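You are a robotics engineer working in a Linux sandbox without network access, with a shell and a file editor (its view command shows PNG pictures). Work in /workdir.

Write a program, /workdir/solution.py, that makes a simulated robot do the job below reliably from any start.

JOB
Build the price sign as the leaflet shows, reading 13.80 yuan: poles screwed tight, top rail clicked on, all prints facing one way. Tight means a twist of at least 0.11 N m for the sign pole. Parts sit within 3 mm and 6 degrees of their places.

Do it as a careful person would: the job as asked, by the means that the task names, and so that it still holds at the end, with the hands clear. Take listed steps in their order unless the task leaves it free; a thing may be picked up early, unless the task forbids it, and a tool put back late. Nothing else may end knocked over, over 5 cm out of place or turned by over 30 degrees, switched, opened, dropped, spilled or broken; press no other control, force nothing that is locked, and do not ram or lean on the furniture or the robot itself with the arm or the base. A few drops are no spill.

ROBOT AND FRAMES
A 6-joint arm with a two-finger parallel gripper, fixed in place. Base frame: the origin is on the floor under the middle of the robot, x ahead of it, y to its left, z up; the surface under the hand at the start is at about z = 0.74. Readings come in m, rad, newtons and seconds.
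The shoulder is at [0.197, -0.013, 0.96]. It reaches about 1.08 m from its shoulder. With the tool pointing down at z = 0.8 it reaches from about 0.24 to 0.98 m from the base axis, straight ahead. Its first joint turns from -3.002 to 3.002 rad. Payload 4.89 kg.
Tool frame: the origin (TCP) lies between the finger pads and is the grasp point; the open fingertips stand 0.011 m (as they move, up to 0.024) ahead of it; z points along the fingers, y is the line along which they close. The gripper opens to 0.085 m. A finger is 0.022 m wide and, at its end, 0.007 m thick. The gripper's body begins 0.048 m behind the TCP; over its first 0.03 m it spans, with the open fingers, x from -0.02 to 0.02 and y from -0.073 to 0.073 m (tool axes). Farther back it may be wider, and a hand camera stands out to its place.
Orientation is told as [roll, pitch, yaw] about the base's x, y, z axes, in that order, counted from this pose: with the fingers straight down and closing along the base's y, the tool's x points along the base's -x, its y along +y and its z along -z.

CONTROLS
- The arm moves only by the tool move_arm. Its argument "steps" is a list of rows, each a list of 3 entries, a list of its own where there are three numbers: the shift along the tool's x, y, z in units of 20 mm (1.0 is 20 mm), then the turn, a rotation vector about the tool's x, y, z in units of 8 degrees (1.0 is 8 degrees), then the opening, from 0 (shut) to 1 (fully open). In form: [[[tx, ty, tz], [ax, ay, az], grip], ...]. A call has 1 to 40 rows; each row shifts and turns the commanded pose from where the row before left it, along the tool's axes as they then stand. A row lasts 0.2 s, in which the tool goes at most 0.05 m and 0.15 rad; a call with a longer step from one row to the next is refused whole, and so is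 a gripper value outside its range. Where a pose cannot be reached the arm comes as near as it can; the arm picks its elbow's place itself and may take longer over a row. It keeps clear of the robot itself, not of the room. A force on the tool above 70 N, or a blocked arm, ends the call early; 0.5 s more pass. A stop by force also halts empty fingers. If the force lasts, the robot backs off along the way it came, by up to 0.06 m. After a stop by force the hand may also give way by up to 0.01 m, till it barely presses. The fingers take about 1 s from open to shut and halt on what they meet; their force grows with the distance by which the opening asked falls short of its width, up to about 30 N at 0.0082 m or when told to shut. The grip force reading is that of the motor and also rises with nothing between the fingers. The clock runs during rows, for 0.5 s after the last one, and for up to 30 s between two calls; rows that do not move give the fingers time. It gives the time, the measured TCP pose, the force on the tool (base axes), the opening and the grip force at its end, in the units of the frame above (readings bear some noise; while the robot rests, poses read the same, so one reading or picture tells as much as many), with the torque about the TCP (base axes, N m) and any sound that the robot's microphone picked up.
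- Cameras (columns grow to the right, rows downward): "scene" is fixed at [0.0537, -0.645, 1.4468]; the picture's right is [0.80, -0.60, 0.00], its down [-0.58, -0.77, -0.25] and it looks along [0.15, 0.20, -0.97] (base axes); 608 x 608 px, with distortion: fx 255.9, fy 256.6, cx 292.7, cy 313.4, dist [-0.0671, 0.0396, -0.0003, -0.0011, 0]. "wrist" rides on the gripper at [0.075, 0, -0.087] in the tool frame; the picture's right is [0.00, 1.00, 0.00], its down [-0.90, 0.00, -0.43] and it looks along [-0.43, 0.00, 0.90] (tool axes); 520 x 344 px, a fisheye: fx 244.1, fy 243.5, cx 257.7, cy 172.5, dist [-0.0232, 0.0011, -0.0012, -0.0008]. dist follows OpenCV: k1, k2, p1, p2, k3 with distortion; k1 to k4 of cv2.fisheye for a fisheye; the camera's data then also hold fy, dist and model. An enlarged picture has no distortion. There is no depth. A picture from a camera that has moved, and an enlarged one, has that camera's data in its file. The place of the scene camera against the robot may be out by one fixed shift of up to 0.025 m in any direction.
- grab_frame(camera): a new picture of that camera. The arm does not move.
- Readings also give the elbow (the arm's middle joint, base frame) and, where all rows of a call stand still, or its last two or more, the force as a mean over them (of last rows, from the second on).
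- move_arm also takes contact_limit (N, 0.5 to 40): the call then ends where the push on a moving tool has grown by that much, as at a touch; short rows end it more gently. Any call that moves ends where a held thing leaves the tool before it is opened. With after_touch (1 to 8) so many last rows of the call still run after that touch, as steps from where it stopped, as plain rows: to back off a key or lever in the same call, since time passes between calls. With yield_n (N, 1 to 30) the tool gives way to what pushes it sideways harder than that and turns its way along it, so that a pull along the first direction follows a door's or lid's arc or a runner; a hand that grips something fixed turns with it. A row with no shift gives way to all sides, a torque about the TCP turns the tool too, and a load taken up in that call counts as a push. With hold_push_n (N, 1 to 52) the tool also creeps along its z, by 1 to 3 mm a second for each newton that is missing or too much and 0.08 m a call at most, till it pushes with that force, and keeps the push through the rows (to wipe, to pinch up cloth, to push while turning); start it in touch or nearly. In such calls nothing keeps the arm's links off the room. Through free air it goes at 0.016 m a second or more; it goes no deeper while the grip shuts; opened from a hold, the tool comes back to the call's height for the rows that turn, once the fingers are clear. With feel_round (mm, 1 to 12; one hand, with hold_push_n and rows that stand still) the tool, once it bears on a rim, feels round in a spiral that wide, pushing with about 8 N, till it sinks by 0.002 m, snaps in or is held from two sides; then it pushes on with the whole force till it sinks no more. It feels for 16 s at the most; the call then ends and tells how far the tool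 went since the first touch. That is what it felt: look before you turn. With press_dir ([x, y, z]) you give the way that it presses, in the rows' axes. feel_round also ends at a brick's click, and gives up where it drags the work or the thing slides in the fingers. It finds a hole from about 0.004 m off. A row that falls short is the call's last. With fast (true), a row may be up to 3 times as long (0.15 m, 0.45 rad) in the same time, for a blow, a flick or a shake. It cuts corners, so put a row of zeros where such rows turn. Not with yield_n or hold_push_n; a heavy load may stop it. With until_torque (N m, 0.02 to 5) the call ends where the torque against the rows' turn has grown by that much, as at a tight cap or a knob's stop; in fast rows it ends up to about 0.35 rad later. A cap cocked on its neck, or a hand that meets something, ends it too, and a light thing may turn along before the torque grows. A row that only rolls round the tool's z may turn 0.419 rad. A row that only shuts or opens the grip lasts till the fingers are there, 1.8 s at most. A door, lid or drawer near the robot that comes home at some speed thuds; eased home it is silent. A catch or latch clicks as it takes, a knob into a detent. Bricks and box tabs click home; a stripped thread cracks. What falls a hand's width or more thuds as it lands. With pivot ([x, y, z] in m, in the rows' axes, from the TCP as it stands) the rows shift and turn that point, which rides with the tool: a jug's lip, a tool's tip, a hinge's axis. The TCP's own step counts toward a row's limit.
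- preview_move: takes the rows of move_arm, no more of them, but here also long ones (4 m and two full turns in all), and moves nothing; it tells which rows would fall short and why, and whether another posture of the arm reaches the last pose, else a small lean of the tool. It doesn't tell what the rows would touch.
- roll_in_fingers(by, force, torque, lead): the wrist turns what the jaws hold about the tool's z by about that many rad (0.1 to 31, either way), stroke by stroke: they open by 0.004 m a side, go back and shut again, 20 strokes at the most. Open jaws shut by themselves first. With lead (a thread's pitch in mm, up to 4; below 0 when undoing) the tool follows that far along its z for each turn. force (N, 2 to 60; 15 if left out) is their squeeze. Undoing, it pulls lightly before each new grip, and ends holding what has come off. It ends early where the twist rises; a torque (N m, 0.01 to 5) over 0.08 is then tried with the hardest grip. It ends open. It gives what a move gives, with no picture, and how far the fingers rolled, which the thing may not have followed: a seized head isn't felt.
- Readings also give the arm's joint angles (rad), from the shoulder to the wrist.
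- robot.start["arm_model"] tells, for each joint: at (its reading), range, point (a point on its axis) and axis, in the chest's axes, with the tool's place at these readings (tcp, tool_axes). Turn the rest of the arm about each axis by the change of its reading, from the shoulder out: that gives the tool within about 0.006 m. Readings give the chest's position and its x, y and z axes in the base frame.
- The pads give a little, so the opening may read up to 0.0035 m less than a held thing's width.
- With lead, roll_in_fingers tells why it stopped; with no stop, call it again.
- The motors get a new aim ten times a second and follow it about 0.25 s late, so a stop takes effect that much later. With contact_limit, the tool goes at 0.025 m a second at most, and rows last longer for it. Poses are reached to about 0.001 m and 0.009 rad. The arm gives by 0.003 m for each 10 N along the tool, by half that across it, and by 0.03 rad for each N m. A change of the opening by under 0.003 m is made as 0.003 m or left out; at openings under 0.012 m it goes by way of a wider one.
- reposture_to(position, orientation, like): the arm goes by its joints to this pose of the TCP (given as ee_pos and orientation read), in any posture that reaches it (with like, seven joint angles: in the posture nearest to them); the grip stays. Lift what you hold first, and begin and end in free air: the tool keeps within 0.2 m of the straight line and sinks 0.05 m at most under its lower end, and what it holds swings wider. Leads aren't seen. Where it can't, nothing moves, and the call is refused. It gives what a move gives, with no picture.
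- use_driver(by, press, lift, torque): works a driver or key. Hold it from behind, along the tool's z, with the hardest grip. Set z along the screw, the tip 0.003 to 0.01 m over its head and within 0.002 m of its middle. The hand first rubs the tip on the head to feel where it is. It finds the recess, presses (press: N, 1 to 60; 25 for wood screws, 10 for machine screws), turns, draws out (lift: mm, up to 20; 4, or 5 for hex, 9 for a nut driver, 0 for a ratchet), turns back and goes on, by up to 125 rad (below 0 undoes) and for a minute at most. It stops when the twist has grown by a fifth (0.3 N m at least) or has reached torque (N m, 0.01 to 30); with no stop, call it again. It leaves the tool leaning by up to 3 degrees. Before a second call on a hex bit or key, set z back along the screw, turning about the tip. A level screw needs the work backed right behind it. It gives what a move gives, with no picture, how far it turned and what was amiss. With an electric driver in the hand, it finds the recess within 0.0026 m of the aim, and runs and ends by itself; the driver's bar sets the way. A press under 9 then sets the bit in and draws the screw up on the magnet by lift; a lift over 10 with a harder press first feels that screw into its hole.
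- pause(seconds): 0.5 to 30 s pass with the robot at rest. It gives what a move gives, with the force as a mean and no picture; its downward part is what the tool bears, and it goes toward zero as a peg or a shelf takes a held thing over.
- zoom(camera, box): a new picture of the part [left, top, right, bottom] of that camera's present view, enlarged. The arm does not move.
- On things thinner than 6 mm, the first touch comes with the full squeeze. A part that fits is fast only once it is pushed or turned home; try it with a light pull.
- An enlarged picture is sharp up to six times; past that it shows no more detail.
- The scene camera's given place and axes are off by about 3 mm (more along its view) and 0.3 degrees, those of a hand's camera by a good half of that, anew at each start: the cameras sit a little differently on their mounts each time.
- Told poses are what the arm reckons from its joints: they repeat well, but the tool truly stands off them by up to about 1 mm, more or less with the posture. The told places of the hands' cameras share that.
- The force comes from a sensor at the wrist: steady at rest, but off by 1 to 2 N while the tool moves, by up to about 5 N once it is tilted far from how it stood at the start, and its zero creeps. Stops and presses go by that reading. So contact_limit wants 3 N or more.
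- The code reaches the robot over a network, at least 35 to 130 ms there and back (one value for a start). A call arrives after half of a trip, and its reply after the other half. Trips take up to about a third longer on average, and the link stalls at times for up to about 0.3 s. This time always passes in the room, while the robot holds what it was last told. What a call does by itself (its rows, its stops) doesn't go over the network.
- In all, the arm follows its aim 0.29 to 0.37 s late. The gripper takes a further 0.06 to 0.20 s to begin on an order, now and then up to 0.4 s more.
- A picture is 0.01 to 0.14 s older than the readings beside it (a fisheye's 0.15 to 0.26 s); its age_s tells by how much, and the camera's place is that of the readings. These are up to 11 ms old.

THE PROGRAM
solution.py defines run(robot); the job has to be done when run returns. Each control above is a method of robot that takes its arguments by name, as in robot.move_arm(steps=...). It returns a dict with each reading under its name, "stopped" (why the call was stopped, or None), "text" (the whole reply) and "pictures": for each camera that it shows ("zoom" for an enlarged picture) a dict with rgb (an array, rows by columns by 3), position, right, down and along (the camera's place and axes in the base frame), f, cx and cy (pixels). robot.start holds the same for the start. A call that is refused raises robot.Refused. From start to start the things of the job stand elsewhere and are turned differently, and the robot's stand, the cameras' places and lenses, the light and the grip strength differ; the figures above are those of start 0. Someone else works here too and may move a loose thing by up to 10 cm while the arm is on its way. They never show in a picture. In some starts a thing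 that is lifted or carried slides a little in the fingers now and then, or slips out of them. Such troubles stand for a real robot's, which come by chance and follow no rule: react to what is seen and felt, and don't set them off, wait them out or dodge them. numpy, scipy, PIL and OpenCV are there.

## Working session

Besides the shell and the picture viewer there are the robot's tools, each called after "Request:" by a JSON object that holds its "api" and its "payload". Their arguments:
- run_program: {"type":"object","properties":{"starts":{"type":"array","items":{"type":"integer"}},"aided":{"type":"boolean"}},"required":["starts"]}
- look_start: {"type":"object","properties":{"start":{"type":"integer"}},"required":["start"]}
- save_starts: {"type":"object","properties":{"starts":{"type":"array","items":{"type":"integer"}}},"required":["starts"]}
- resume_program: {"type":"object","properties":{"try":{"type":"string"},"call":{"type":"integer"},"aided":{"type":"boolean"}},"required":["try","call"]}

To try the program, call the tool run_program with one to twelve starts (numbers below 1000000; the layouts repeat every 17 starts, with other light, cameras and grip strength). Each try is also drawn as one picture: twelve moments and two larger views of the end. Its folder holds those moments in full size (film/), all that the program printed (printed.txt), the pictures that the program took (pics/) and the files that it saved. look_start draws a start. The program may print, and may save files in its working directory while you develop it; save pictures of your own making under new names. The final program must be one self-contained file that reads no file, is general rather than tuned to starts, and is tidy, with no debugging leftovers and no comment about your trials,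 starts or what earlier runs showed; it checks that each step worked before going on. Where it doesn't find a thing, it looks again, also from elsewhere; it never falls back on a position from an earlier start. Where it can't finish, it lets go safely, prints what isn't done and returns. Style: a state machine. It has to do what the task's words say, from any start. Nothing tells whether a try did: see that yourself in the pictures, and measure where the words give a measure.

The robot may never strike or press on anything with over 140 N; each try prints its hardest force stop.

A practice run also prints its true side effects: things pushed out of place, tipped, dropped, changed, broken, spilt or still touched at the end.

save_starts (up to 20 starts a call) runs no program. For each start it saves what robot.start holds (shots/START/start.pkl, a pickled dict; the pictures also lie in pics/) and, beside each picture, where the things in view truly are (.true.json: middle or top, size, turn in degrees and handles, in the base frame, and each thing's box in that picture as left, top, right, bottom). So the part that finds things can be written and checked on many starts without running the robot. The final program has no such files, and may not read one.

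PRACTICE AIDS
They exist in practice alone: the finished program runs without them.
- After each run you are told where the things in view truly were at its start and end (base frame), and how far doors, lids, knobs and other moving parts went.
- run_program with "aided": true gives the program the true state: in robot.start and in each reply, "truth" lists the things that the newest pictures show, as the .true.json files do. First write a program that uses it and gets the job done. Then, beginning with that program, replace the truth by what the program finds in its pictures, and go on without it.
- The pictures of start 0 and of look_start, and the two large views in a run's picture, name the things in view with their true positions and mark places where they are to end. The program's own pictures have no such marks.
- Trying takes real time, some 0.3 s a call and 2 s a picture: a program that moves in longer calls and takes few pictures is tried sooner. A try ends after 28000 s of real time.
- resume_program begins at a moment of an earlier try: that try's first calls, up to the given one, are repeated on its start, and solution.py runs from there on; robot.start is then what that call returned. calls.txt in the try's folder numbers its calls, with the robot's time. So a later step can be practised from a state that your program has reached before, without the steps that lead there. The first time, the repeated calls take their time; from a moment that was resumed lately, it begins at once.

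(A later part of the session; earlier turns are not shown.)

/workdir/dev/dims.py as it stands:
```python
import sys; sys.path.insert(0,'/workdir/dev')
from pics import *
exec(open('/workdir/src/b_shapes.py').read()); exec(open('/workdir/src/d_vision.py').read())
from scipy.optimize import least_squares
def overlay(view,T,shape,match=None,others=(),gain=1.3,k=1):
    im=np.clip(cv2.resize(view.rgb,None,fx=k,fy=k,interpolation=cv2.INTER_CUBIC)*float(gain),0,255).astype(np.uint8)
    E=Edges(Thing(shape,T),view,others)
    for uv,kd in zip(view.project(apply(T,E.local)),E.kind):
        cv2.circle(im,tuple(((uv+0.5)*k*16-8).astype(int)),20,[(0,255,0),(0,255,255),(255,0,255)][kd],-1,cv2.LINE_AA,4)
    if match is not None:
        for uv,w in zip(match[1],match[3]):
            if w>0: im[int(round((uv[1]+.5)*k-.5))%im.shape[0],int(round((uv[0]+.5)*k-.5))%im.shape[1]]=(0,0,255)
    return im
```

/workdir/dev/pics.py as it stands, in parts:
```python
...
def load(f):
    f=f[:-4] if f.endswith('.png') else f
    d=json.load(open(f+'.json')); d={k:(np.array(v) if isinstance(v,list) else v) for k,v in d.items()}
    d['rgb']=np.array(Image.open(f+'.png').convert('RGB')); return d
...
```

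```bash
cd /workdir; cat src/c_parts.py src/d_vision.py
```

```text
# Every part has x along the sign, its printed side towards -y, and its origin under its middle.
TABLE = 0.74
PRICE = "Y1380"
STUDS = (-70, 70)
SLOTS = (-87.1, -46.1, -5.1, 46.1, 87.1)
POCKETS = [(x, -40) for x in (-81, -27, 27, 81)] + [(x, 40) for x in (-54, 0, 54)]


def frame_shape():
    boxes = [(-122, 122, -14, 14, 0, 15.6, 0.3), (-108, 108, 4.5, 8.6, 15.6, 55.6, 0.8)]
    for s in (-1, 1):
        boxes += [(*sorted((s * 108.1, s * 122)), -7.9, 7.9, 15.6, 75.6, 0.3),
                  (*sorted((s * 102.4, s * 108.1)), -7.4, -4.5, 15.6, 55.6, 0.8),
                  (*sorted((s * 105.7, s * 108.1)), -4.5, 4.5, 15.6, 55.6, 0.8)]
    for x, web, lip in ((-66.6, 2, 5.1), (-25.6, 2, 5.1), (20.5, 7, 10.1), (66.6, 2, 5.1)):
        boxes += [(x - web, x + web, -4.5, 4.5, 15.6, 55.6, 0.8), (x - lip, x + lip, -7.4, -4.5, 15.6, 55.6, 0.8)]
    return Shape("red", boxes, [(x, 0, 3.5, 75.6, 84, 1.5) for x in (-115, 115)])


def rail_shape():
    boxes = [(-122, 122, -11, 11, 0, 10.8, 0.3), (-106.5, 63, 2.6, 6.1, 10.8, 23.8, 0.8),
             (-106.5, 63, -6.1, -2.6, 10.8, 23.8, 0.8), (-106.5, -102.5, -2.6, 2.6, 10.8, 23.8, 0.8),
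             (59, 63, -2.6, 2.6, 10.8, 23.8, 0.8)]
    return Shape("red", boxes, [(92, 0, 9, 10.8, 30.7, 0.3)],
                 [(92, 0, 5.1, 30.7), (-115, 0, 4.1, 10.8), (115, 0, 4.1, 10.8)])


def star_shape():
    a, r = np.arange(24) * math.pi / 12, np.tile((31, 23), 12)
    return Shape("orange", rods=[(0, 0, 4, 0, 36, 0.5)], step=2,
                 plate=(np.column_stack([r * np.cos(a), 57.8 + r * np.sin(a)]), 2))


def pocket(x, y, long, wide, top):
    return [(x - long - 4, x + long + 4, y + s * (wide + 1.5) - 1.5, y + s * (wide + 1.5) + 1.5, 12, top, 0.8)
            for s in (-1, 1)] + [(x + s * (long + 2) - 2, x + s * (long + 2) + 2, y - wide, y + wide, 12, top, 0.8)
                                 for s in (-1, 1)]


@functools.lru_cache(maxsize=None)
def hand_shape(gap_mm):
    """The gripper with its camera, in tool axes."""
    g, tip = gap_mm / 2, finger_tip(gap_mm * MM) / MM
    steps = [(11, g, g + 7, tip - 38, tip), (9, g + 7, g + 13, tip - 40, tip - 9),
             (15, g, g + 34, tip - 58, tip - 38), (20, 0.7 * g, max(g + 34, 0.6 * g + 50), tip - 75, tip - 56),
             (20, 0, 0.3 * g + 63, -105, -48)]
    boxes = [(-x, x, *sorted((s * y0, s * y1)), z0, z1, 0) for x, y0, y1, z0, z1 in steps for s in (-1, 1)]
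    boxes += [(-38, 38, -38, 38, -150, -78, 0), (-58, -38, -18, 18, -127, -80, 0)]
    return Shape("hand", boxes, step=30)


def finger_tip(gap):
    """How far the fingertips stand ahead of the TCP at an opening."""
    return math.sqrt(0.0575 ** 2 - (gap / 2 - 0.0055) ** 2) - 0.033


BASE = Shape("grey", [(-105, 105, -45, 45, 0, 12, 0.8)], [(x, 0, 4, 12, 24, 1.7) for x in STUDS])
POLE = Shape("grey", rods=[(0, 0, 10, 0, 72, 0.5), (0, 0, 4, 72, 84, 1.0)], step=2)
FRAME = frame_shape()
TILE = Shape("yellow", [(-18, 18, -4, 4, 0, 58, 1.0)], step=2)
RAIL = rail_shape()
CARD = Shape("grey", [(-80, 80, -2, 2, 0, 60, 0.2)])
STAR = star_shape()
TILE_HOLDER = Shape("wood", [(-115, 115, -60, 60, 0, 12, 1.0)]
                    + [b for x, y in POCKETS for b in pocket(x, y, 19.5, 5.5, 28)])
CARD_HOLDER = Shape("wood", [(-135, 135, -45, 45, 0, 12, 1.0)] + pocket(-40, 25, 81.5, 3.5, 24),
                    [(90, -12, 10.5, 12, 32, 0.5), (-100, -23, 3.5, 12, 22, 0.5), (-30, -23, 3.5, 12, 22, 0.5)])
LEAFLET = Shape("paper", [(-212, 212, -99 + 0.5 * z, 99 - 0.18 * z, z, z + 19, 0) for z in range(0, 266, 19)], step=10)
HAND_CAMERA = (np.array([[0.036, -0.016, -0.135]]), np.array([[0.104, 0.016, -0.08]]))


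# ---------------------------------------------------------------- pictures

class Camera:
    """What has been learnt about one camera: the correction to its told pose and the table's tint."""

    def __init__(self):
        self.fix = np.eye(4)
        self.tint = np.array([-0.17, 0.13])


class View:
    """One picture with its geometry. hand is the gripper as it stood, for what it hides."""

    def __init__(self, picture, camera, hand=()):
        self.camera = camera
        self.hand = list(hand)
        self.rgb = picture["rgb"]
        self.smooth = cv2.GaussianBlur(self.rgb.astype(np.float32), (0, 0), 0.8)
        u, _, vt = np.linalg.svd(np.column_stack([picture[k] for k in ("right", "down", "along")]))
        self.told = pose(u @ vt, picture["position"])
        self.focal = np.array([picture["f"], picture.get("fy", picture["f"])])
        self.centre = np.array([picture["cx"], picture["cy"]])
        self.lens = picture.get("model")
        self.dist = np.array(picture.get("dist", ()), float)
        self.size = np.array(self.rgb.shape[1::-1])

    @property
    def pose(self):
        return self.told @ self.camera.fix

    def project(self, pts):
        return self.pixels(apply(inv(self.pose), pts))

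    def pixels(self, c):
        """Pixels of points given in the camera's own axes; far outside for what it cannot see."""
        xy = c[..., :2] / np.maximum(c[..., 2:], 1e-6)
        r2 = np.sum(xy ** 2, -1, keepdims=True)
        k = self.dist
        if self.lens == "fisheye":
            r = np.sqrt(r2) + 1e-9
            a = np.arctan(r)
            xy = xy * a * (1 + k[0] * a ** 2 + k[1] * a ** 4 + k[2] * a ** 6 + k[3] * a ** 8) / r
        elif self.lens:
            x, y = xy[..., :1], xy[..., 1:]
            xy = xy * (1 + k[0] * r2 + k[1] * r2 ** 2 + k[4] * r2 ** 3) + np.concatenate(
                [2 * k[2] * x * y + k[3] * (r2 + 2 * x * x), k[2] * (r2 + 2 * y * y) + 2 * k[3] * x * y], -1)
        return np.where((c[..., 2:] > 1e-3) & (r2 < 3.0), xy * self.focal + self.centre, -1e4)

    def within(self, uv, rim=0):
        return np.all((uv >= rim) & (uv <= self.size - 1 - rim), -1)

    def colours(self, uv):
        uv = np.ascontiguousarray(uv, np.float32)
        return cv2.remap(self.smooth, uv, None, cv2.INTER_LINEAR, borderMode=cv2.BORDER_REPLICATE)

    def likeness(self, rgb, colour):
        """How much these pixels look like a colour, from 0 to 1, judged against the table's tint."""
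        log = np.log(rgb + 6.0)
        red = log[..., 0] - log[..., 1] - self.camera.tint[0]
        blue = log[..., 2] - log[..., 1] - self.camera.tint[1]

        def rise(x, a, b):
            return np.clip((x - a) / (b - a), 0, 1)

        if colour == "red":
            return rise(red + 0.5 * blue, 0.45, 0.8)
        if colour == "orange":
            return rise(red, 0.52, 0.68) * rise(-blue - 0.6 * red, 0.0, 0.25)
        if colour == "yellow":
            return rise(-blue - 2.2 * red, 0.1, 0.4) * rise(-blue, 0.4, 0.7)
        if colour == "wood":
            return rise(-blue, 0.3, 0.42) * rise(-blue - 2.2 * red, 0.4, 0.1) * rise(red, 0.68, 0.52)
        if colour == "table":
            return rise(red - blue, 0.16, 0.06)
        return rise(red - blue, 0.06, 0.16) * rise(red, 0.36, 0.26) * rise(-blue, 0.5, 0.38)


class Thing:
    """A shape at a pose."""

    def __init__(self, shape, T):
        self.shape, self.T = shape, T

    def cast(self, eye, rays):
        R = self.T[:3, :3]
        return self.shape.cast((eye - self.T[:3, 3]) @ R, rays @ R)

    @property
    def middle(self):
        return apply(self.T, self.shape.middle)


class Edges:
    """The edges of a thing that a view should show, and the search for them in the picture."""

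    OUTLINE, CREASE, RIM = range(3)

    def __init__(self, thing, view, others=()):
        self.view, self.colour = view, thing.shape.colour
        eye = view.pose[:3, 3]
        p, t, rim = thing.shape.edges(apply(inv(thing.T), eye))
        w, t = apply(thing.T, p), t @ thing.T[:3, :3].T
        dist = np.linalg.norm(w - eye, axis=1)
        ray = (w - eye) / dist[:, None]
        side = np.cross(t, ray)
        size = np.linalg.norm(side, axis=1)
        keep = view.within(view.project(w), 4) & (size > 0.2)
        keep[keep] = thing.cast(eye, ray[keep])[0] > dist[keep] - 2.0 * MM
        p, w, rim, dist, ray, side = (a[keep] for a in (p, w, rim, dist, ray, side / np.maximum(size, 1e-9)[:, None]))
        n = len(p)
        aside = (w + side * (0.8 * MM * np.array([1, -1]))[:, None, None]).reshape(-1, 3) - eye
        aside /= np.linalg.norm(aside, axis=1, keepdims=True)
        depth, normal = thing.cast(eye, aside)
        depth, normal = depth.reshape(2, n), normal.reshape(2, n, 3)
        hit = np.isfinite(depth)
        outline = hit[0] != hit[1]
        jump = np.abs(np.diff(np.where(hit, depth, 0), axis=0))[0] > 6 * MM
        crease = hit[0] & hit[1] & (jump | (np.sum(normal[0] * normal[1], 1) < 0.6))
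        side = side * np.where(hit[0] & ~hit[1], -1.0, 1.0)[:, None]
        keep = outline | crease | rim
        near = w + side * 1.5 * MM - eye
        near /= np.linalg.norm(near, axis=1, keepdims=True)
        for other in list(others) + view.hand:
            to = other.middle - eye
            if n and np.linalg.norm(to - ray * (ray @ to)[:, None], axis=1).min() < other.shape.radius + 3 * MM:
                behind = other.cast(eye, near)[0]
                keep &= (behind > dist - 0.5 * MM) & (other.cast(eye, ray)[0] > dist - 0.5 * MM)
                if other.shape.colour == self.colour:
                    keep &= ~(outline & np.isfinite(behind))
        self.local, self.side, self.dist = p[keep], side[keep], dist[keep]
        self.kind = np.where(rim, self.RIM, np.where(outline, self.OUTLINE, self.CREASE))[keep]

    def search(self, T, reach, creases):
        """Find each edge within reach (m). Gives local points, found pixels, pixel normals, weights, kinds."""
        view = self.view
        use = np.ones(len(self.kind), bool) if creases else self.kind == self.OUTLINE
        if not use.any():
            return np.zeros((0, 3)), np.zeros((0, 2)), np.zeros((0, 2)), np.zeros(0), np.zeros(0, int)
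        p, kind = self.local[use], self.kind[use]
        w = apply(T, p)
        uv = view.project(w)
        ray = w - view.pose[:3, 3]
        tangent = view.project(w + 0.1 * MM * np.cross(ray / np.linalg.norm(ray, axis=1, keepdims=True),
                                                       self.side[use])) - uv
        tangent /= np.maximum(np.linalg.norm(tangent, axis=1, keepdims=True), 1e-9)
        normal = tangent[:, ::-1] * (1, -1)
        out = np.sum((view.project(w + MM * self.side[use]) - uv) * normal, 1)
        normal *= np.where(out < 0, -1, 1)[:, None]
        scale = float(np.median(np.abs(out))) / MM
        span = max(2.0, reach * scale)
        pad = int(np.clip(0.7 * MM * scale, 2, 4))
        half = int(span) + pad + 2
        s = np.arange(-half, half + 1)
        line = uv[:, None] + s[None, :, None] * normal[:, None]
        wide = float(np.clip(0.6 * MM * scale, 0.7, 3))
        rgb = sum(view.colours(line + k * wide * tangent[:, None]) for k in (-1, 0, 1)) / 3
        slope = np.zeros(rgb.shape[:2])
        slope[:, 1:-1] = np.linalg.norm(rgb[:, 2:] - rgb[:, :-2], axis=2)
        contrast = slope / (np.linalg.norm(rgb, axis=2) + 30)
        like = view.likeness(rgb, self.colour)
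        inner, outer = np.roll(like, pad, 1), np.roll(like, -pad, 1)
        sure = np.clip(contrast / 0.06, 0, 1) * np.where(
            (kind == self.OUTLINE)[:, None], np.clip(1.6 * (inner - outer), 0, 1), np.maximum(inner, outer))
        sure *= 0.75 + 0.25 * slope / (slope.max(1, keepdims=True) + 1e-6)
        peak = (slope >= np.roll(slope, 1, 1)) & (slope > np.roll(slope, -1, 1)) & (np.abs(s) <= span)
        score = sure * peak * view.within(line) * np.exp(-0.6 * (s / span) ** 2)
        k = np.clip(score.argmax(1), 1, len(s) - 2)
        i = np.arange(len(p))
        a, b, c = slope[i, k - 1], slope[i, k], slope[i, k + 1]
        offset = s[k] + np.clip(0.5 * (a - c) / np.minimum(a - 2 * b + c, -1e-6), -0.5, 0.5)
        weight = np.where(score[i, k] > 0.2, sure[i, k], 0) * np.where(kind == self.CREASE, 0.3, 1.0)
        return p, uv + offset[:, None] * normal, normal, weight, kind


def residuals(view, T, match):
    """Misfit of matched edges in m, with its derivatives for a twist of the thing and one of the camera."""
    p, found, normal = match[:3]
    to_cam = inv(view.pose) @ T
    c = apply(to_cam, p)
    uv = view.pixels(c)
    grad = np.stack([np.sum((view.pixels(c + 1e-5 * e) - uv) * normal, 1) / 1e-5 for e in np.eye(3)], 1)
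    scale = np.maximum(np.linalg.norm(grad, axis=1), 1e-6)
    grad /= scale[:, None]
    local = grad @ to_cam[:3, :3]
    return (np.sum((found - uv) * normal, 1) / scale, np.hstack([local, np.cross(p, local)]),
            -np.hstack([grad, np.cross(c, grad)]), scale)


def twist(x):
    return pose(turn(x[3:]), x[:3])


def untwist(T):
    return np.concatenate([T[:3, 3], turn_vector(T[:3, :3])])


class Fit:
    """The pose at which a shape's edges agree best with some views, and how well they do.

    give is the expected error of the first guess, as three shifts and three turns in the shape's axes.
    """

    def __init__(self, shape, guess, views, give, others=(), reach=6 * MM):
        self.shape, self.T, self.views = shape, guess, views
        self.give = np.array(give, float)
        self.share, self.count, self.matches = 0.0, 0, []
        self.info = np.diag(self.give ** -2)
        reaches = [reach]
        while reaches[-1] > 1.0 * MM:
            reaches.append(max(0.9 * MM, reaches[-1] * 0.55))
        for reach in [reaches[0]] + reaches + [reaches[-1]]:
            thing = Thing(shape, self.T)
            self.matches = [Edges(thing, v, others).search(self.T, reach, reach < 2 * MM) for v in views]
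            for _ in range(4):
                self._improve(guess, reach)
        seen = total = 0
        for view, match in zip(views, self.matches):
            r, _, _, scale = residuals(view, self.T, match)
            outline = match[4] == Edges.OUTLINE
            seen += np.sum(outline & (match[3] > 0) & (np.abs(r) < 0.45 * MM + 0.8 / scale))
            total += np.sum(outline)
        self.count, self.share = int(seen), seen / max(total, 1)

    def _improve(self, guess, reach):
        H = np.diag(self.give ** -2)
        g = -H @ untwist(inv(guess) @ self.T)
        for view, match in zip(self.views, self.matches):
            r, J, _, scale = residuals(view, self.T, match)
            w = edge_weights(r, scale, match[3], reach)
            H, g = H + (J.T * w) @ J, g + (J.T * w) @ r
        self.info = H
        self.T = self.T @ twist(np.linalg.solve(H, g))


def edge_weights(r, scale, weight, reach):
    noise = 0.25 * MM + 0.5 / scale
    return weight / noise ** 2 / (1 + (r / (0.25 * reach + 0.3 / scale)) ** 2) ** 2
```

```bash
cd /workdir; cat src/e_world.py src/f_arm.py; cat dev/mover.py dev/pics.py dev/mk.sh
```

```text
# ---------------------------------------------------------------- what stands where, and paths round it

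def box_distance(pts, lo, hi):
    """Least distance from the points to the boxes; below zero inside."""
    d = np.maximum(lo[None] - pts[:, None], pts[:, None] - hi[None])
    return float((np.sqrt(np.sum(np.maximum(d, 0) ** 2, 2)) + np.minimum(d.max(2), 0)).min())


def segment_distance(pts, a, b):
    s = np.clip((pts - a) @ (b - a) / ((b - a) @ (b - a)), 0, 1)
    return float(np.linalg.norm(pts - a - s[:, None] * (b - a), axis=1).min())


class Obstacles:
    """A snapshot of the things, the table and the walls, for asking how much room the arm has."""

    FAR = 0.04

    def __init__(self, kin, things, walls):
        self.kin, self.walls = kin, walls
        pts = np.vstack([apply(t.T, t.shape.skin) for t in things] + [np.zeros((1, 3))])
        self.pts, self.tree = pts, cKDTree(pts)

    def near(self, centre, radius):
        return self.pts[self.tree.query_ball_point(centre, radius + self.FAR)]

    def bounds(self, pts, radius=0.0, table=True):
        room = pts[:, 2].min() - TABLE if table else self.FAR + radius
        for normal, offset in self.walls:
            room = min(room, offset - (pts @ normal).max())
        return room - radius

    def blocks(self, T, lo, hi, table=True):
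        """Room round boxes that stand at a pose."""
        room = min(self.FAR, self.bounds(apply(T, box_corners(lo, hi)), table=table))
        a, b = lo.min(0), hi.max(0)
        pts = apply(inv(T), self.near(apply(T, (a + b) / 2), np.linalg.norm(b - a) / 2))
        pts = pts[np.all((pts > a - room) & (pts < b + room), 1)] if room > 0 else pts[:0]
        return min(room, box_distance(pts, lo, hi)) if len(pts) else room

    def arm(self, q):
        """Room round the links and the camera."""
        elbow, first, second, third, T = self.kin.chain(q)
        z, link, left = T[:3, 2], unit(third - second), unit(second - first)
        room = self.blocks(T, *HAND_CAMERA)
        for a, b, r in ((third + 0.1 * z, third - 0.02 * z, 0.042), (third, second - 0.025 * link, 0.043),
                        (second, first - 0.025 * left, 0.045), (first, elbow, 0.046)):
            room = min(room, self.bounds(np.array([a, b]), r))
            pts = self.near((a + b) / 2, np.linalg.norm(b - a) / 2 + r)
            if len(pts):
                room = min(room, segment_distance(pts, a, b) - r)
        return room

    def hand(self, T, gap):
        return self.blocks(T, *hand_shape(round(gap / MM)).blocks)

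    def room(self, q, gap, load=None):
        """Room round arm, hand and load; load is a thing whose pose is given in tool axes."""
        T = self.kin.tool(q)
        room = min(self.arm(q), self.hand(T, gap))
        return room if load is None else min(room, self.blocks(T @ load.T, *load.shape.blocks))

    def posture(self, T, slack=0.0):
        """Joint angles for a pose that the arm takes with ease, else None."""
        q = self.kin.joints(T)
        if q is None or q[2] < 0.3 + 2 * slack or not 0.4 + slack < q[4] < math.pi - 0.4 - slack:
            return None
        if np.any(q < self.kin.limits[:, 0] + 0.06 + slack) or np.any(q > self.kin.limits[:, 1] - 0.06 - slack):
            return None
        return q if q[2] < 2.45 and -0.2 < q[3] < 3.3 else None

    def straight(self, A, B, slack=0.0):
        """Postures along a straight move, or None if the arm cannot follow it."""
        d, a = apart(A, B)
        n = int(max(d / 0.03, a / 0.25)) + 1
        qs = [self.posture(between(A, B, i / n), slack) for i in range(n + 1)]
        if any(q is None for q in qs) or np.abs(np.diff(qs, axis=0)).max() > 0.8:
            return None
        return qs

    def route(self, start, goal, gap, load=None):
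        """Postures from start to goal, between which the joints may turn evenly without meeting anything."""
        ends = [self.room(q, gap, load) for q in (start, goal)]
        tools = [self.kin.tool(q) for q in (start, goal)]

        def raised(k, up, back):
            T = tools[k]
            inward = -unit((T[:3, 3] - self.kin.origin) * (1, 1, 0))
            q = self.posture(shifted(T, up * EZ + back * inward))
            return q if q is not None and abs(q[5] - (start, goal)[k][5]) < 1.5 else None

        def clear(a, b, margin):
            d, angle = apart(self.kin.tool(a), self.kin.tool(b))
            n = int(max(d / 0.02, np.abs(b - a).max() / 0.12)) + 1
            for i in sorted(range(1, n + 1), key=lambda i: -(i & -i)):
                q = a + (b - a) * i / n
                T = self.kin.tool(q)
                need = margin
                for k in (0, 1):
                    d, angle = apart(T, tools[k])
                    need = min(need, ends[k] - MM + 0.2 * (d + 0.1 * angle))
                if self.room(q, gap, load) < need:
                    return False
            return True

        lifts = [(0, 0), (0.04, 0), (0.04, 0.04), (0.09, 0), (0.09, 0.06), (0.15, 0.05), (0.15, 0.14), (0.22, 0.12),
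                 (0.22, 0.25), (0.3, 0.3)]
        for margin in (0.03, 0.012):
            if clear(start, goal, margin):
                return [goal]
            ways = [[], []]
            for k, q in enumerate((start, goal)):
                for up, back in lifts:
                    via = q if up == 0 else raised(k, up, back)
                    if via is not None and (up == 0 or clear(q, via, margin)):
                        ways[k].append((up + back, via))
            for (_, a), (_, b) in sorted(itertools.product(*ways), key=lambda w: w[0][0] + w[1][0]):
                if clear(a, b, margin):
                    return [a, b, goal]
        return None


# ---------------------------------------------------------------- the arm

class Trouble(Exception):
    """A step did not go as planned."""


class Arm:
    """The robot's moves, given as tool poses in the base frame."""

    WIDEST = 0.085

    def __init__(self, robot):
        self.robot = robot
        self.kin = Kinematics(robot.start)
        self.reading = robot.start
        self.aim = self.pose
        self.opening = min(self.WIDEST, self.gap)
        self.settled = True

    @property
    def pose(self):
        R = Rotation.from_euler("xyz", self.reading["orientation"]).as_matrix() @ DOWN
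        return pose(R, self.reading["ee_pos"])

    @property
    def joints(self):
        q = self.kin.joints(self.aim)
        return np.array(self.reading["joint angles"])[[0, 1, 3, 4, 5, 6]] if q is None else q

    @property
    def gap(self):
        return self.reading["finger_gap"]

    @property
    def force(self):
        return np.array(self.reading["ft_force"])

    def follow(self, path, **options):
        """Go through the poses, one row each. False if the arm was stopped or fell short."""
        for first in range(0, len(path), 40):
            rows = []
            for T in path[first:first + 40]:
                step = inv(self.aim) @ T
                rows.append([(step[:3, 3] / 0.02).tolist(), (turn_vector(step[:3, :3]) / (8 * DEG)).tolist(),
                             self.opening / self.WIDEST])
                self.aim = T
            self.reading = self.robot.move_arm(steps=rows, **options)
            self.settled = False
            if self.reading["stopped"] or apart(self.aim, self.pose)[0] > 0.012:
                self.aim = self.pose
                return False
        return True

    def line(self, T, step=0.02, **options):
        d, a = apart(self.aim, T)
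        n = int(max(d / step, a / 0.1)) + 1
        return self.follow([between(self.aim, T, (i + 1) / n) for i in range(n)], **options)

    def travel(self, postures):
        """Go through postures, turning the joints evenly and easing in and out."""
        qs = [self.joints] + list(postures)
        fine = [qs[0]] + [a + (b - a) * i / 30 for a, b in zip(qs, qs[1:]) for i in range(1, 31)]
        tools = [self.kin.tool(q) for q in fine]
        steps = [apart(A, B) for A, B in zip(tools, tools[1:])]
        length = np.cumsum([0] + [max(d / 0.042, a / 0.13) + 1e-9 for d, a in steps])
        n = int(length[-1]) + 4
        pace = np.minimum(1, np.minimum(np.arange(1, n + 1), np.arange(n, 0, -1)) / 3)
        marks = np.cumsum(pace) / pace.sum() * length[-1]
        path = np.column_stack([np.interp(marks, length, column) for column in np.array(fine).T])
        return self.follow([self.kin.tool(q) for q in path])

    def grip(self, opening):
        self.opening = float(np.clip(opening, 0, self.WIDEST))
        self.follow([self.aim] * 2)

    def settle(self):
        if not self.settled:
            self.reading = self.robot.pause(seconds=0.5)
            self.settled = True

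def reading_pose(r):
    return pose(Rotation.from_euler('xyz', r['orientation']).as_matrix() @ DOWN, r['ee_pos'])

class M:
    def __init__(s, robot):
        s.robot=robot; s.r=robot.start; s.K=Kinematics(robot.start) if 'arm_model' in robot.start else None
        s.cmd=reading_pose(s.r); s.g=min(1,s.r['finger_gap']/0.085)
    @property
    def T(s): return reading_pose(s.r)
    def rows(s, path, g):
        out=[]; A=s.cmd
        for B in path:
            D=inv(A)@B
            out.append([(D[:3,3]/0.02).tolist(),(turn_vector(D[:3,:3])/(8*DEG)).tolist(),float(g)]); A=B
        return out
    def run(s,path,g=None,**k):
        if g is not None: s.g=g
        for i in range(0,len(path),40):
            s.r=s.robot.move_arm(steps=s.rows(path[i:i+40],s.g),**k)
            s.cmd=path[i:i+40][-1]
            if apart(s.cmd,s.T)[0]>0.004 and not s.r['stopped']: print('SHORT',s.r['text']); s.cmd=s.T
            if s.r['stopped']:
                print('STOP',s.r['stopped']); s.cmd=s.T; break
        return s.r
    def line(s,T,g=None,step=0.04,**k):
        d,a=apart(s.cmd,T); n=max(1,int(math.ceil(max(d/step,a/0.13))))
        return s.run([between(s.cmd,T,(i+1)/n) for i in range(n)],g,**k)
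    def joint(s,T,g=None):
        qa=s.K.joints(s.cmd); qb=s.K.joints(T)
        n=1
        while True:
            path=[s.K.tool(qa+(qb-qa)*(i+1)/n) for i in range(n)]
            ds=[apart(a,b) for a,b in zip([s.cmd]+path,path)]
            if max(d for d,a in ds)<0.045 and max(a for d,a in ds)<0.14: break
            n+=1
        return s.run(path,g)
    def grip(s,g): return s.run([s.cmd],g)
    def err(s):
        D=inv(s.cmd)@s.T
        return np.round(D[:3,3]*1000,2), np.round(turn_vector(D[:3,:3])*1000,1)

CAM=pose(np.column_stack([[0,1,0],unit([-0.9,0,-0.43]),unit([-0.43,0,0.9])]),[0.075,0,-0.087])
def view_pose(target,az,el,dist):
    """camera looks at target from azimuth az, angle el from vertical"""
    d=-(level(az)*math.sin(el)+EZ*math.cos(el))
    right=level(az-math.pi/2)
    C=pose(np.column_stack([right,np.cross(d,right),d]),np.array(target)-d*dist)
    return C@inv(CAM)
import json,sys,glob,pickle
import numpy as np, cv2
from PIL import Image
sys.path.insert(0,'/workdir/src')
from a_geom import *
np.set_printoptions(precision=4,suppress=True,linewidth=160)
def load(f):
    f=f[:-4] if f.endswith('.png') else f
    d=json.load(open(f+'.json')); d={k:(np.array(v) if isinstance(v,list) else v) for k,v in d.items()}
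    d['rgb']=np.array(Image.open(f+'.png').convert('RGB')); return d
def proj(d,P):
    R=np.column_stack([d['right'],d['down'],d['along']]); c=(P-d['position'])@R
    return np.stack([d['f']*c[...,0]/c[...,2]+d['cx'],d['f']*c[...,1]/c[...,2]+d['cy']],-1)
def ortho(d,T,plane,val,ur,vr,s=8,gain=1.0):
    u=np.arange(ur[0],ur[1],1/s); v=np.arange(vr[1],vr[0],-1/s)
    U,V=np.meshgrid(u,v); W=np.full_like(U,val)
    P={'z':(U,V,W),'y':(U,W,V),'x':(W,U,V)}[plane]
    uv=proj(d,apply(T,np.stack(P,-1)*MM)).astype(np.float32)
    im=cv2.remap(d['rgb'],uv[...,0],uv[...,1],cv2.INTER_CUBIC)
    im=np.clip(im*float(gain),0,255).astype(np.uint8)
    for a in range(int(np.ceil(ur[0]/2))*2,int(ur[1]),2):
        x=int((a-ur[0])*s); cv2.line(im,(x,0),(x,12 if a%10==0 else 5),(255,255,255),1)
        if a%10==0: cv2.putText(im,str(a),(x+2,24),0,0.4,(255,255,0),1)
    for a in range(int(np.ceil(vr[0]/2))*2,int(vr[1]),2):
        y=int((vr[1]-a)*s); cv2.line(im,(0,y),(12 if a%10==0 else 5,y),(255,255,255),1)
        if a%10==0: cv2.putText(im,str(a),(14,y+4),0,0.4,(255,255,0),1)
    return im
def stack(ims,f,axis=0):
    if axis==0:
        w=max(i.shape[1] for i in ims); ims=[np.pad(i,((0,4),(0,w-i.shape[1]),(0,0))) for i in ims]
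    else:
        h=max(i.shape[0] for i in ims); ims=[np.pad(i,((0,h-i.shape[0]),(0,4),(0,0))) for i in ims]
    o=np.concatenate(ims,axis)
    if f: Image.fromarray(o).save(f)
    return o
#!/bin/bash
cd /workdir; cat "$@" > solution.py; python3 -m py_compile solution.py
```

```bash
cd /workdir; cat dev/x5.py; cat dev/fitdims.py; python3 -c "
import json
d=json.load(open('shots/0/pics/000_scene.true.json')) if False else None
"; ls shots/0 shots/0/pics; cat shots/0/pics/*scene.true.json | head -c 3000
```

```text
import pickle
def run(robot):
    m=M(robot)
    tr={t['name']:t for t in robot.start['truth']}
    sc=robot.start['pictures']['scene']
    def zoom_at(P,h):
        R=np.column_stack([sc['right'],sc['down'],sc['along']]); c=(np.array(P)-sc['position'])@R
        u=c[:2]/c[2]*sc['f']+[sc['cx'],sc['cy']]
        u=np.clip(u,h,607-h)
        return robot.zoom(camera='scene',box=[int(u[0]-h),int(u[1]-h),int(u[0]+h),int(u[1]+h)])['pictures']['zoom']
    log=[]
    d=np.array(sc['along']); d[2]=0; d=unit(d); a=heading(d)
    for k,g in ((0,1),(90,0.25),(180,0.25)):
        T=pose(turn(EZ*(a+k*DEG))@DOWN,[0.6,0.15,0.9]); m.joint(T); m.grip(g); m.r=robot.pause(seconds=0.5)
        log.append((m.T,m.r['joint angles'],zoom_at(T[:3,3]+EZ*0.15,90)))
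    T=view_pose([0.9,0.1,0.87],-170*DEG,55*DEG,0.4); m.joint(shifted(T,EZ*0.0)); r=robot.grab_frame(camera='wrist')
    print([t for t in r['truth'] if 'leaf' in t['name']])
    pickle.dump(log,open('log.pkl','wb'))
import sys; sys.path.insert(0,'/workdir/dev')
from dims import *
P=dict(barh=15,postin=108,posty=8,posth=75,pegx=115,pegr=3.5,wy0=4.6,wy1=8.5,wallh=55,d1=-67.5,d2=-26.5,d3=20.5,d4=67.5,dw=1.5,d3w=6.5,ly0=-7,ly1=-4.6,lw=5,l3w=10,endin=105.5,lipin=103,holex=70,holer=4.6,
 rh=11,gx0=-107,gx1=63,gy0=2.6,gy1=6.4,gh=23,gend=3.5,sx=92,sr=8.8,sh=31,shole=5,rhx=115,rhr=3.8,
 tw=18,tt=4,th=58, sR=32,sri=24,sz=58,st=2,stem=4)
def frame(p):
    g=type('o',(),p)
    B=[(-122,122,-14,14,0,g.barh,0.3),(-g.postin,g.postin,g.wy0,g.wy1,g.barh,g.wallh,0.8)]
    for s in(-1,1):
        B+=[(*sorted((s*g.postin,s*122)),-g.posty,g.posty,g.barh,g.posth,0.3),(*sorted((s*g.lipin,s*g.postin)),g.ly0,g.ly1,g.barh,g.wallh,0.8),(*sorted((s*g.endin,s*g.postin)),g.ly1,g.wy0,g.barh,g.wallh,0.8)]
    for x,w,l in((g.d1,g.dw,g.lw),(g.d2,g.dw,g.lw),(g.d3,g.d3w,g.l3w),(g.d4,g.dw,g.lw)):
        B+=[(x-w,x+w,g.ly1,g.wy0,g.barh,g.wallh,0.8),(x-l,x+l,g.ly0,g.ly1,g.barh,g.wallh,0.8)]
    return Shape('red',B,[(s*g.pegx,0,g.pegr,g.posth,84,1.5) for s in(-1,1)],[(s*g.holex,0,g.holer,g.barh) for s in(-1,1)],step=2)
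def rail(p):
    g=type('o',(),p)
    B=[(-122,122,-11,11,0,g.rh,0.3),(g.gx0,g.gx1,g.gy0,g.gy1,g.rh,g.gh,0.8),(g.gx0,g.gx1,-g.gy1,-g.gy0,g.rh,g.gh,0.8),(g.gx0,g.gx0+g.gend,-g.gy0,g.gy0,g.rh,g.gh,.8),(g.gx1-g.gend,g.gx1,-g.gy0,g.gy0,g.rh,g.gh,.8)]
    return Shape('red',B,[(g.sx,0,g.sr,g.rh,g.sh,0.3)],[(g.sx,0,g.shole,g.sh),(g.rhx,0,g.rhr,g.rh),(-g.rhx,0,g.rhr,g.rh)],step=2)
def tile(p):
    g=type('o',(),p); return Shape('yellow',[(-g.tw,g.tw,-g.tt,g.tt,0,g.th,1)],step=2)
def star(p):
    g=type('o',(),p); a=np.arange(24)*math.pi/12; r=np.where(np.arange(24)%2,g.sri,g.sR)
    return Shape('orange',rods=[(0,0,g.stem,20,36,0.3)],plate=(np.column_stack([r*np.cos(a),g.sz+r*np.sin(a)]),g.st),step=2)
c9,c16,cs=Camera(),Camera(),Camera(); c9.tint=np.array([-0.055,0.068]); c16.tint=np.array([-0.074,0.037])
def V(run,cam,*ns): return [View(load(f'/workdir/runs/{run}/pics/{n:03d}_zoom'),cam) for n in ns]
items=[[frame,flat(0.845,-0.136,0.74,-103*DEG),V('006_start9',c9,5,9,14,18,33)],
 [frame,flat(0.819,0.296,0.74,-20*DEG),V('007_start16',c16,5,10)],
 [rail,flat(0.662,0.226,0.74,-53*DEG),V('007_start16',c16,14,20,25,30)],
 [tile,flat(0.684,0.37,0.752,-84*DEG),V('006_start9',c9,43,48,53)],
 [star,flat(0.545,-0.233,0.752,-84*DEG),V('006_start9',c9,23,28)]]
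cams=[c9,c16,cs]
give=[5*MM,5*MM,.2*MM,.002,.002,.05]
keys=list(P); P0=dict(P)
for it,reach in enumerate([5,4,2.5,1.5,1.2,1,1,0.8]):
    rows=[]; n=len(keys)+6*len(cams)+6*len(items); H=np.zeros((n,n)); gv=np.zeros(n)
    for k,key in enumerate(keys):
        w=1/(1.0*MM if it>1 else 0.01*MM)**2; H[k,k]+=w; gv[k]+=w*(P0[key]-P[key])*MM
    for k,c in enumerate(cams):
        o=len(keys)+6*k; w=np.array([2*MM]*3+[.004]*3)**-2.; H[o:o+6,o:o+6]+=np.diag(w); gv[o:o+6]-=w*untwist(c.fix)
    for k,(mk,T,views) in enumerate(items):
        o=len(keys)+6*len(cams)+6*k; H[o:o+6,o:o+6]+=np.diag(np.array([5*MM,5*MM,.01*MM,.0001,.0001,.05])**-2.)
        sh=mk(P); alts={}
        for key in keys:
            s2=mk(dict(P,**{key:P[key]+0.001}))
            if not(np.array_equal(s2.samples[0],sh.samples[0])): alts[key]=s2
        for v in views:
            m=Edges(Thing(sh,T),v).search(T,reach*MM,it>1); r,J,Jc,sc=residuals(v,T,m); w=edge_weights(r,sc,m[3],reach*MM)
            A=np.zeros((len(r),n)); A[:,o:o+6]=J; oc=len(keys)+6*cams.index(v.camera); A[:,oc:oc+6]=Jc
            eye=apply(inv(T),v.pose[:3,3]); p0=sh.edges(eye)[0]
            idx=np.array([np.argmin(np.linalg.norm(p0-q,axis=1)) for q in m[0]])
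            for key,s2 in alts.items():
                p1=s2.edges(eye)[0]
                if len(p1)==len(p0): A[:,keys.index(key)]=np.sum(J[:,:3]*(p1-p0)[idx],1)/(0.001*MM)
            H+=(A.T*w)@A; gv+=(A.T*w)@r
            if it==7: print(mk.__name__,len(r),'rms',np.sqrt(np.sum(w*r*r)/w.sum())/MM, 'found',np.mean((m[3]>0)&(abs(r)<0.5*MM)))
    x=np.linalg.solve(H,gv)
    for k,key in enumerate(keys): P[key]+=x[k]/MM
    for k,c in enumerate(cams): c.fix=c.fix@twist(x[len(keys)+6*k:][:6])
    for k,i in enumerate(items): i[1]=i[1]@twist(x[len(keys)+6*len(cams)+6*k:][:6])
sd=np.sqrt(np.diag(np.linalg.inv(H)))/MM
print(' '.join(f'{k}={P[k]:.2f}({sd[i]:.2f})' for i,k in enumerate(keys)))
for c in cams: print(untwist(c.fix)*1000)
for i in items: print(i[0].__name__,i[1][:3,3],heading(i[1][:3,0])/DEG)
ims=[overlay(items[a][2][b],items[a][1],items[a][0](P)) for a,b in((0,1),(0,2),(1,0),(2,1),(2,3),(4,0))]
stack([stack(ims[:3],None,1),stack(ims[3:],None,1)],'/workdir/pics/m.png')
# ortho checks with the calibrated cameras
def cal(v):
    C=v.pose; return dict(rgb=v.rgb,right=C[:3,0],down=C[:3,1],along=C[:3,2],position=C[:3,3],f=v.focal[0],cx=v.centre[0],cy=v.centre[1])
card=flat(0.568,-0.1,0.752,-83.6*DEG)
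a=[ortho(cal(V('006_start9',c9,33)[0]),card,'y',-2,(-100,100),(-10,70),4),ortho(cal(V('006_start9',c9,33)[0]),card,'z',0,(-100,100),(-90,20),4)]
b=[ortho(cal(items[4][2][0]),card,'z',0,(95,190),(-80,20),4),ortho(cal(items[4][2][0]),items[4][1],'y',0,(-20,20),(-10,40),8),ortho(cal(V('007_start16',c16,35)[0]),flat(0.37,0.362,0.751,-64*DEG),'z',0,(-16,16),(-50,50),5,1.5),ortho(cal(V('007_start16',c16,45)[0]),flat(0.37,0.362,0.751,-64*DEG)@pose(turn(EY*50*DEG)),'z',0,(-16,16),(-50,50),5,1.5),
ortho(cal(V('006_start9',c9,58)[0]),flat(0.588,0.139,0.74,-126*DEG),'y',0,(55,85),(0,30),12,1.2),ortho(cal(V('006_start9',c9,63)[0]),flat(0.588,0.139,0.74,-126*DEG),'y',0,(55,85),(0,30),12,1.2)]
stack([stack(a,None,1),stack(b,None,1)],'/workdir/pics/m.png')
shots/0:
pics
start.pkl

shots/0/pics:
000_scene.json
000_scene.png
000_scene.true.json
000_wrist.json
000_wrist.png
000_wrist.true.json
{"time_s": 0.0, "things": [{"name": "sign base", "centre": [0.225, -0.522, 0.752], "size": [0.21, 0.09, 0.024], "yaw": -162.0, "tilt": 0, "foot_top_z": [0.74, 0.764], "box": [274, 268, 340, 344]}, {"name": "price frame", "centre": [-0.05, -0.689, 0.782], "size": [0.244, 0.028, 0.084], "yaw": 57.0, "tilt": 0, "foot_top_z": [0.74, 0.824], "box": [255, 366, 271, 477]}, {"name": "yuan tile", "centre": [0.485, -0.478, 0.781], "size": [0.036, 0.009, 0.058], "yaw": -135.0, "tilt": 0, "foot_top_z": [0.752, 0.81], "box": [365, 227, 373, 247]}, {"name": "number one tile", "centre": [0.599, -0.477, 0.781], "size": [0.036, 0.009, 0.058], "yaw": -135.0, "tilt": 0, "foot_top_z": [0.752, 0.81], "box": [392, 207, 401, 227]}, {"name": "number three tile", "centre": [0.598, -0.363, 0.781], "size": [0.036, 0.009, 0.058], "yaw": -135.0, "tilt": 0, "foot_top_z": [0.752, 0.81], "box": [367, 181, 375, 201]}, {"name": "number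 eight tile", "centre": [0.637, -0.438, 0.781], "size": [0.036, 0.009, 0.058], "yaw": -135.0, "tilt": 0, "foot_top_z": [0.752, 0.81], "box": [392, 192, 402, 212]}, {"name": "number zero tile", "centre": [0.523, -0.44, 0.781], "size": [0.036, 0.009, 0.058], "yaw": -135.0, "tilt": 0, "foot_top_z": [0.752, 0.81], "box": [366, 212, 374, 231]}, {"name": "name card", "centre": [0.108, -0.737, 0.782], "size": [0.16, 0.004, 0.06], "yaw": -140.0, "tilt": 0, "foot_top_z": [0.752, 0.812], "box": [315, 361, 332, 428]}, {"name": "orange starburst", "centre": [-0.015, -0.792, 0.795], "size": [0.056, 0.008, 0.086], "yaw": -140.0, "tilt": 0, "foot_top_z": [0.752, 0.838], "box": [294, 433, 302, 461]}, {"name": "sign pole", "centre": [0.116, -0.877, 0.751], "size": [0.022, 0.022, 0.084], "yaw": 57.0, "tilt": 90, "foot_top_z": [0.74, 0.762], "box": [353, 418, 366, 455]}, {"name": "sign pole", "centre": [0.294, -0.703, 0.751], "size": [0.022, 0.022, 0.084], "yaw": 79.0, "tilt": 90, "foot_top_z": [0.74, 0.762], "box": [359, 326, 379, 355]}, {"name": "top rail", "centre": [0.124, -0.803, 0.755], "size": [0.244, 0.022, 0.031], "yaw": -135.0, "tilt": 0, "foot_top_z": [0.74, 0.771], "box": [333, 362, 352, 460]}]}
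```

View /workdir/start0/pics/000_scene.png

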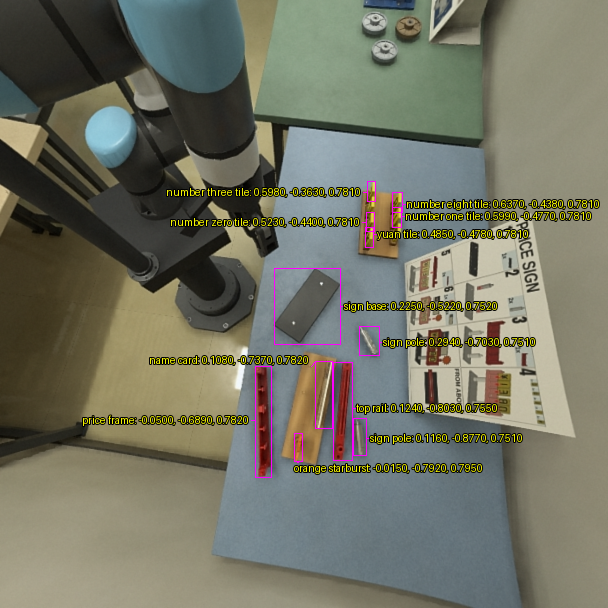

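```bash
cd /workdir; cat dev/mont.py; python3 dev/mont.py pics/m.png 6 300 $(for i in $(seq 0 16); do echo shots/$i/pics/000_scene.png; done); python3 - <<'E'
import pickle,numpy as np
s=pickle.load(open('shots/3/start.pkl','rb'))
print(s.keys()); print({k:v for k,v in s.items() if k not in('pictures','arm_model','truth')})
print(s['pictures']['wrist'].keys())
print(s.get('truth'))
E
tail -30 runs/011_start9/printed.txt; ls runs/011_start9
```

```text
import sys,glob
from PIL import Image, ImageDraw
out=sys.argv[1]; cols=int(sys.argv[2]); size=int(sys.argv[3]); fs=sys.argv[4:]
ims=[Image.open(f).convert('RGB') for f in fs]
hs=[int(m.height*size/m.width) for m in ims]; H=max(hs)
W=Image.new('RGB',(cols*size,H*((len(ims)+cols-1)//cols)))
for i,(m,f) in enumerate(zip(ims,fs)):
    m=m.resize((size,hs[i]),Image.LANCZOS); ImageDraw.Draw(m).text((3,3),f.split('/')[-1][:-4],fill=(255,255,0),font_size=14)
    W.paste(m,((i%cols)*size,(i//cols)*H))
W.save(out)
dict_keys(['stopped', 'text', 't', 'ee_pos', 'orientation', 'ft_force', 'ft_torque', 'finger_gap', 'grasp_force', 'joint angles', 'elbow', 'chest position', 'chest axes', 'pictures', 'arm_model'])
{'stopped': None, 'text': 't: 0.0\nee_pos: [0.3219, 0.5256, 0.9881]\norientation: [0.0, 0.0, 0.0]\nft_force: [0.0, 0.0, 0.0]\nft_torque: [0.0, 0.0, 0.0]\nfinger_gap: 0.0852\ngrasp_force: 0.1\njoint angles: [0.88, 0.253, 0.0, 1.688, 1.939, 1.573, 0.88]\nelbow: [0.122, 0.086, 1.372]\nchest position: [0.0, -0.0, 0.9601]\nchest axes: [[1.0, -0.0004, 0.0], [0.0004, 1.0, 0.0], [0.0, 0.0, 1.0]]', 't': 0.0, 'ee_pos': [0.3219, 0.5256, 0.9881], 'orientation': [0.0, 0.0, 0.0], 'ft_force': [0.0, 0.0, 0.0], 'ft_torque': [0.0, 0.0, 0.0], 'finger_gap': 0.0852, 'grasp_force': 0.1, 'joint angles': [0.88, 0.253, 0.0, 1.688, 1.939, 1.573, 0.88], 'elbow':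 [0.122, 0.086, 1.372], 'chest position': [0.0, -0.0, 0.9601], 'chest axes': [[1.0, -0.0004, 0.0], [0.0004, 1.0, 0.0], [0.0, 0.0, 1.0]]}
dict_keys(['position', 'right', 'down', 'along', 'f', 'cx', 'cy', 'fy', 'dist', 'model', 'age_s', 'rgb'])
None
[{'name': 'leaflet', 'centre': [0.997, 0.233, 0.873], 'size': [0.42, 0.193, 0.265], 'yaw': -93.0, 'tilt': 0, 'foot_top_z': [0.74, 1.005]}]
calls.txt
film
film.png
log.pkl
pics
printed.txt
solution.py
```

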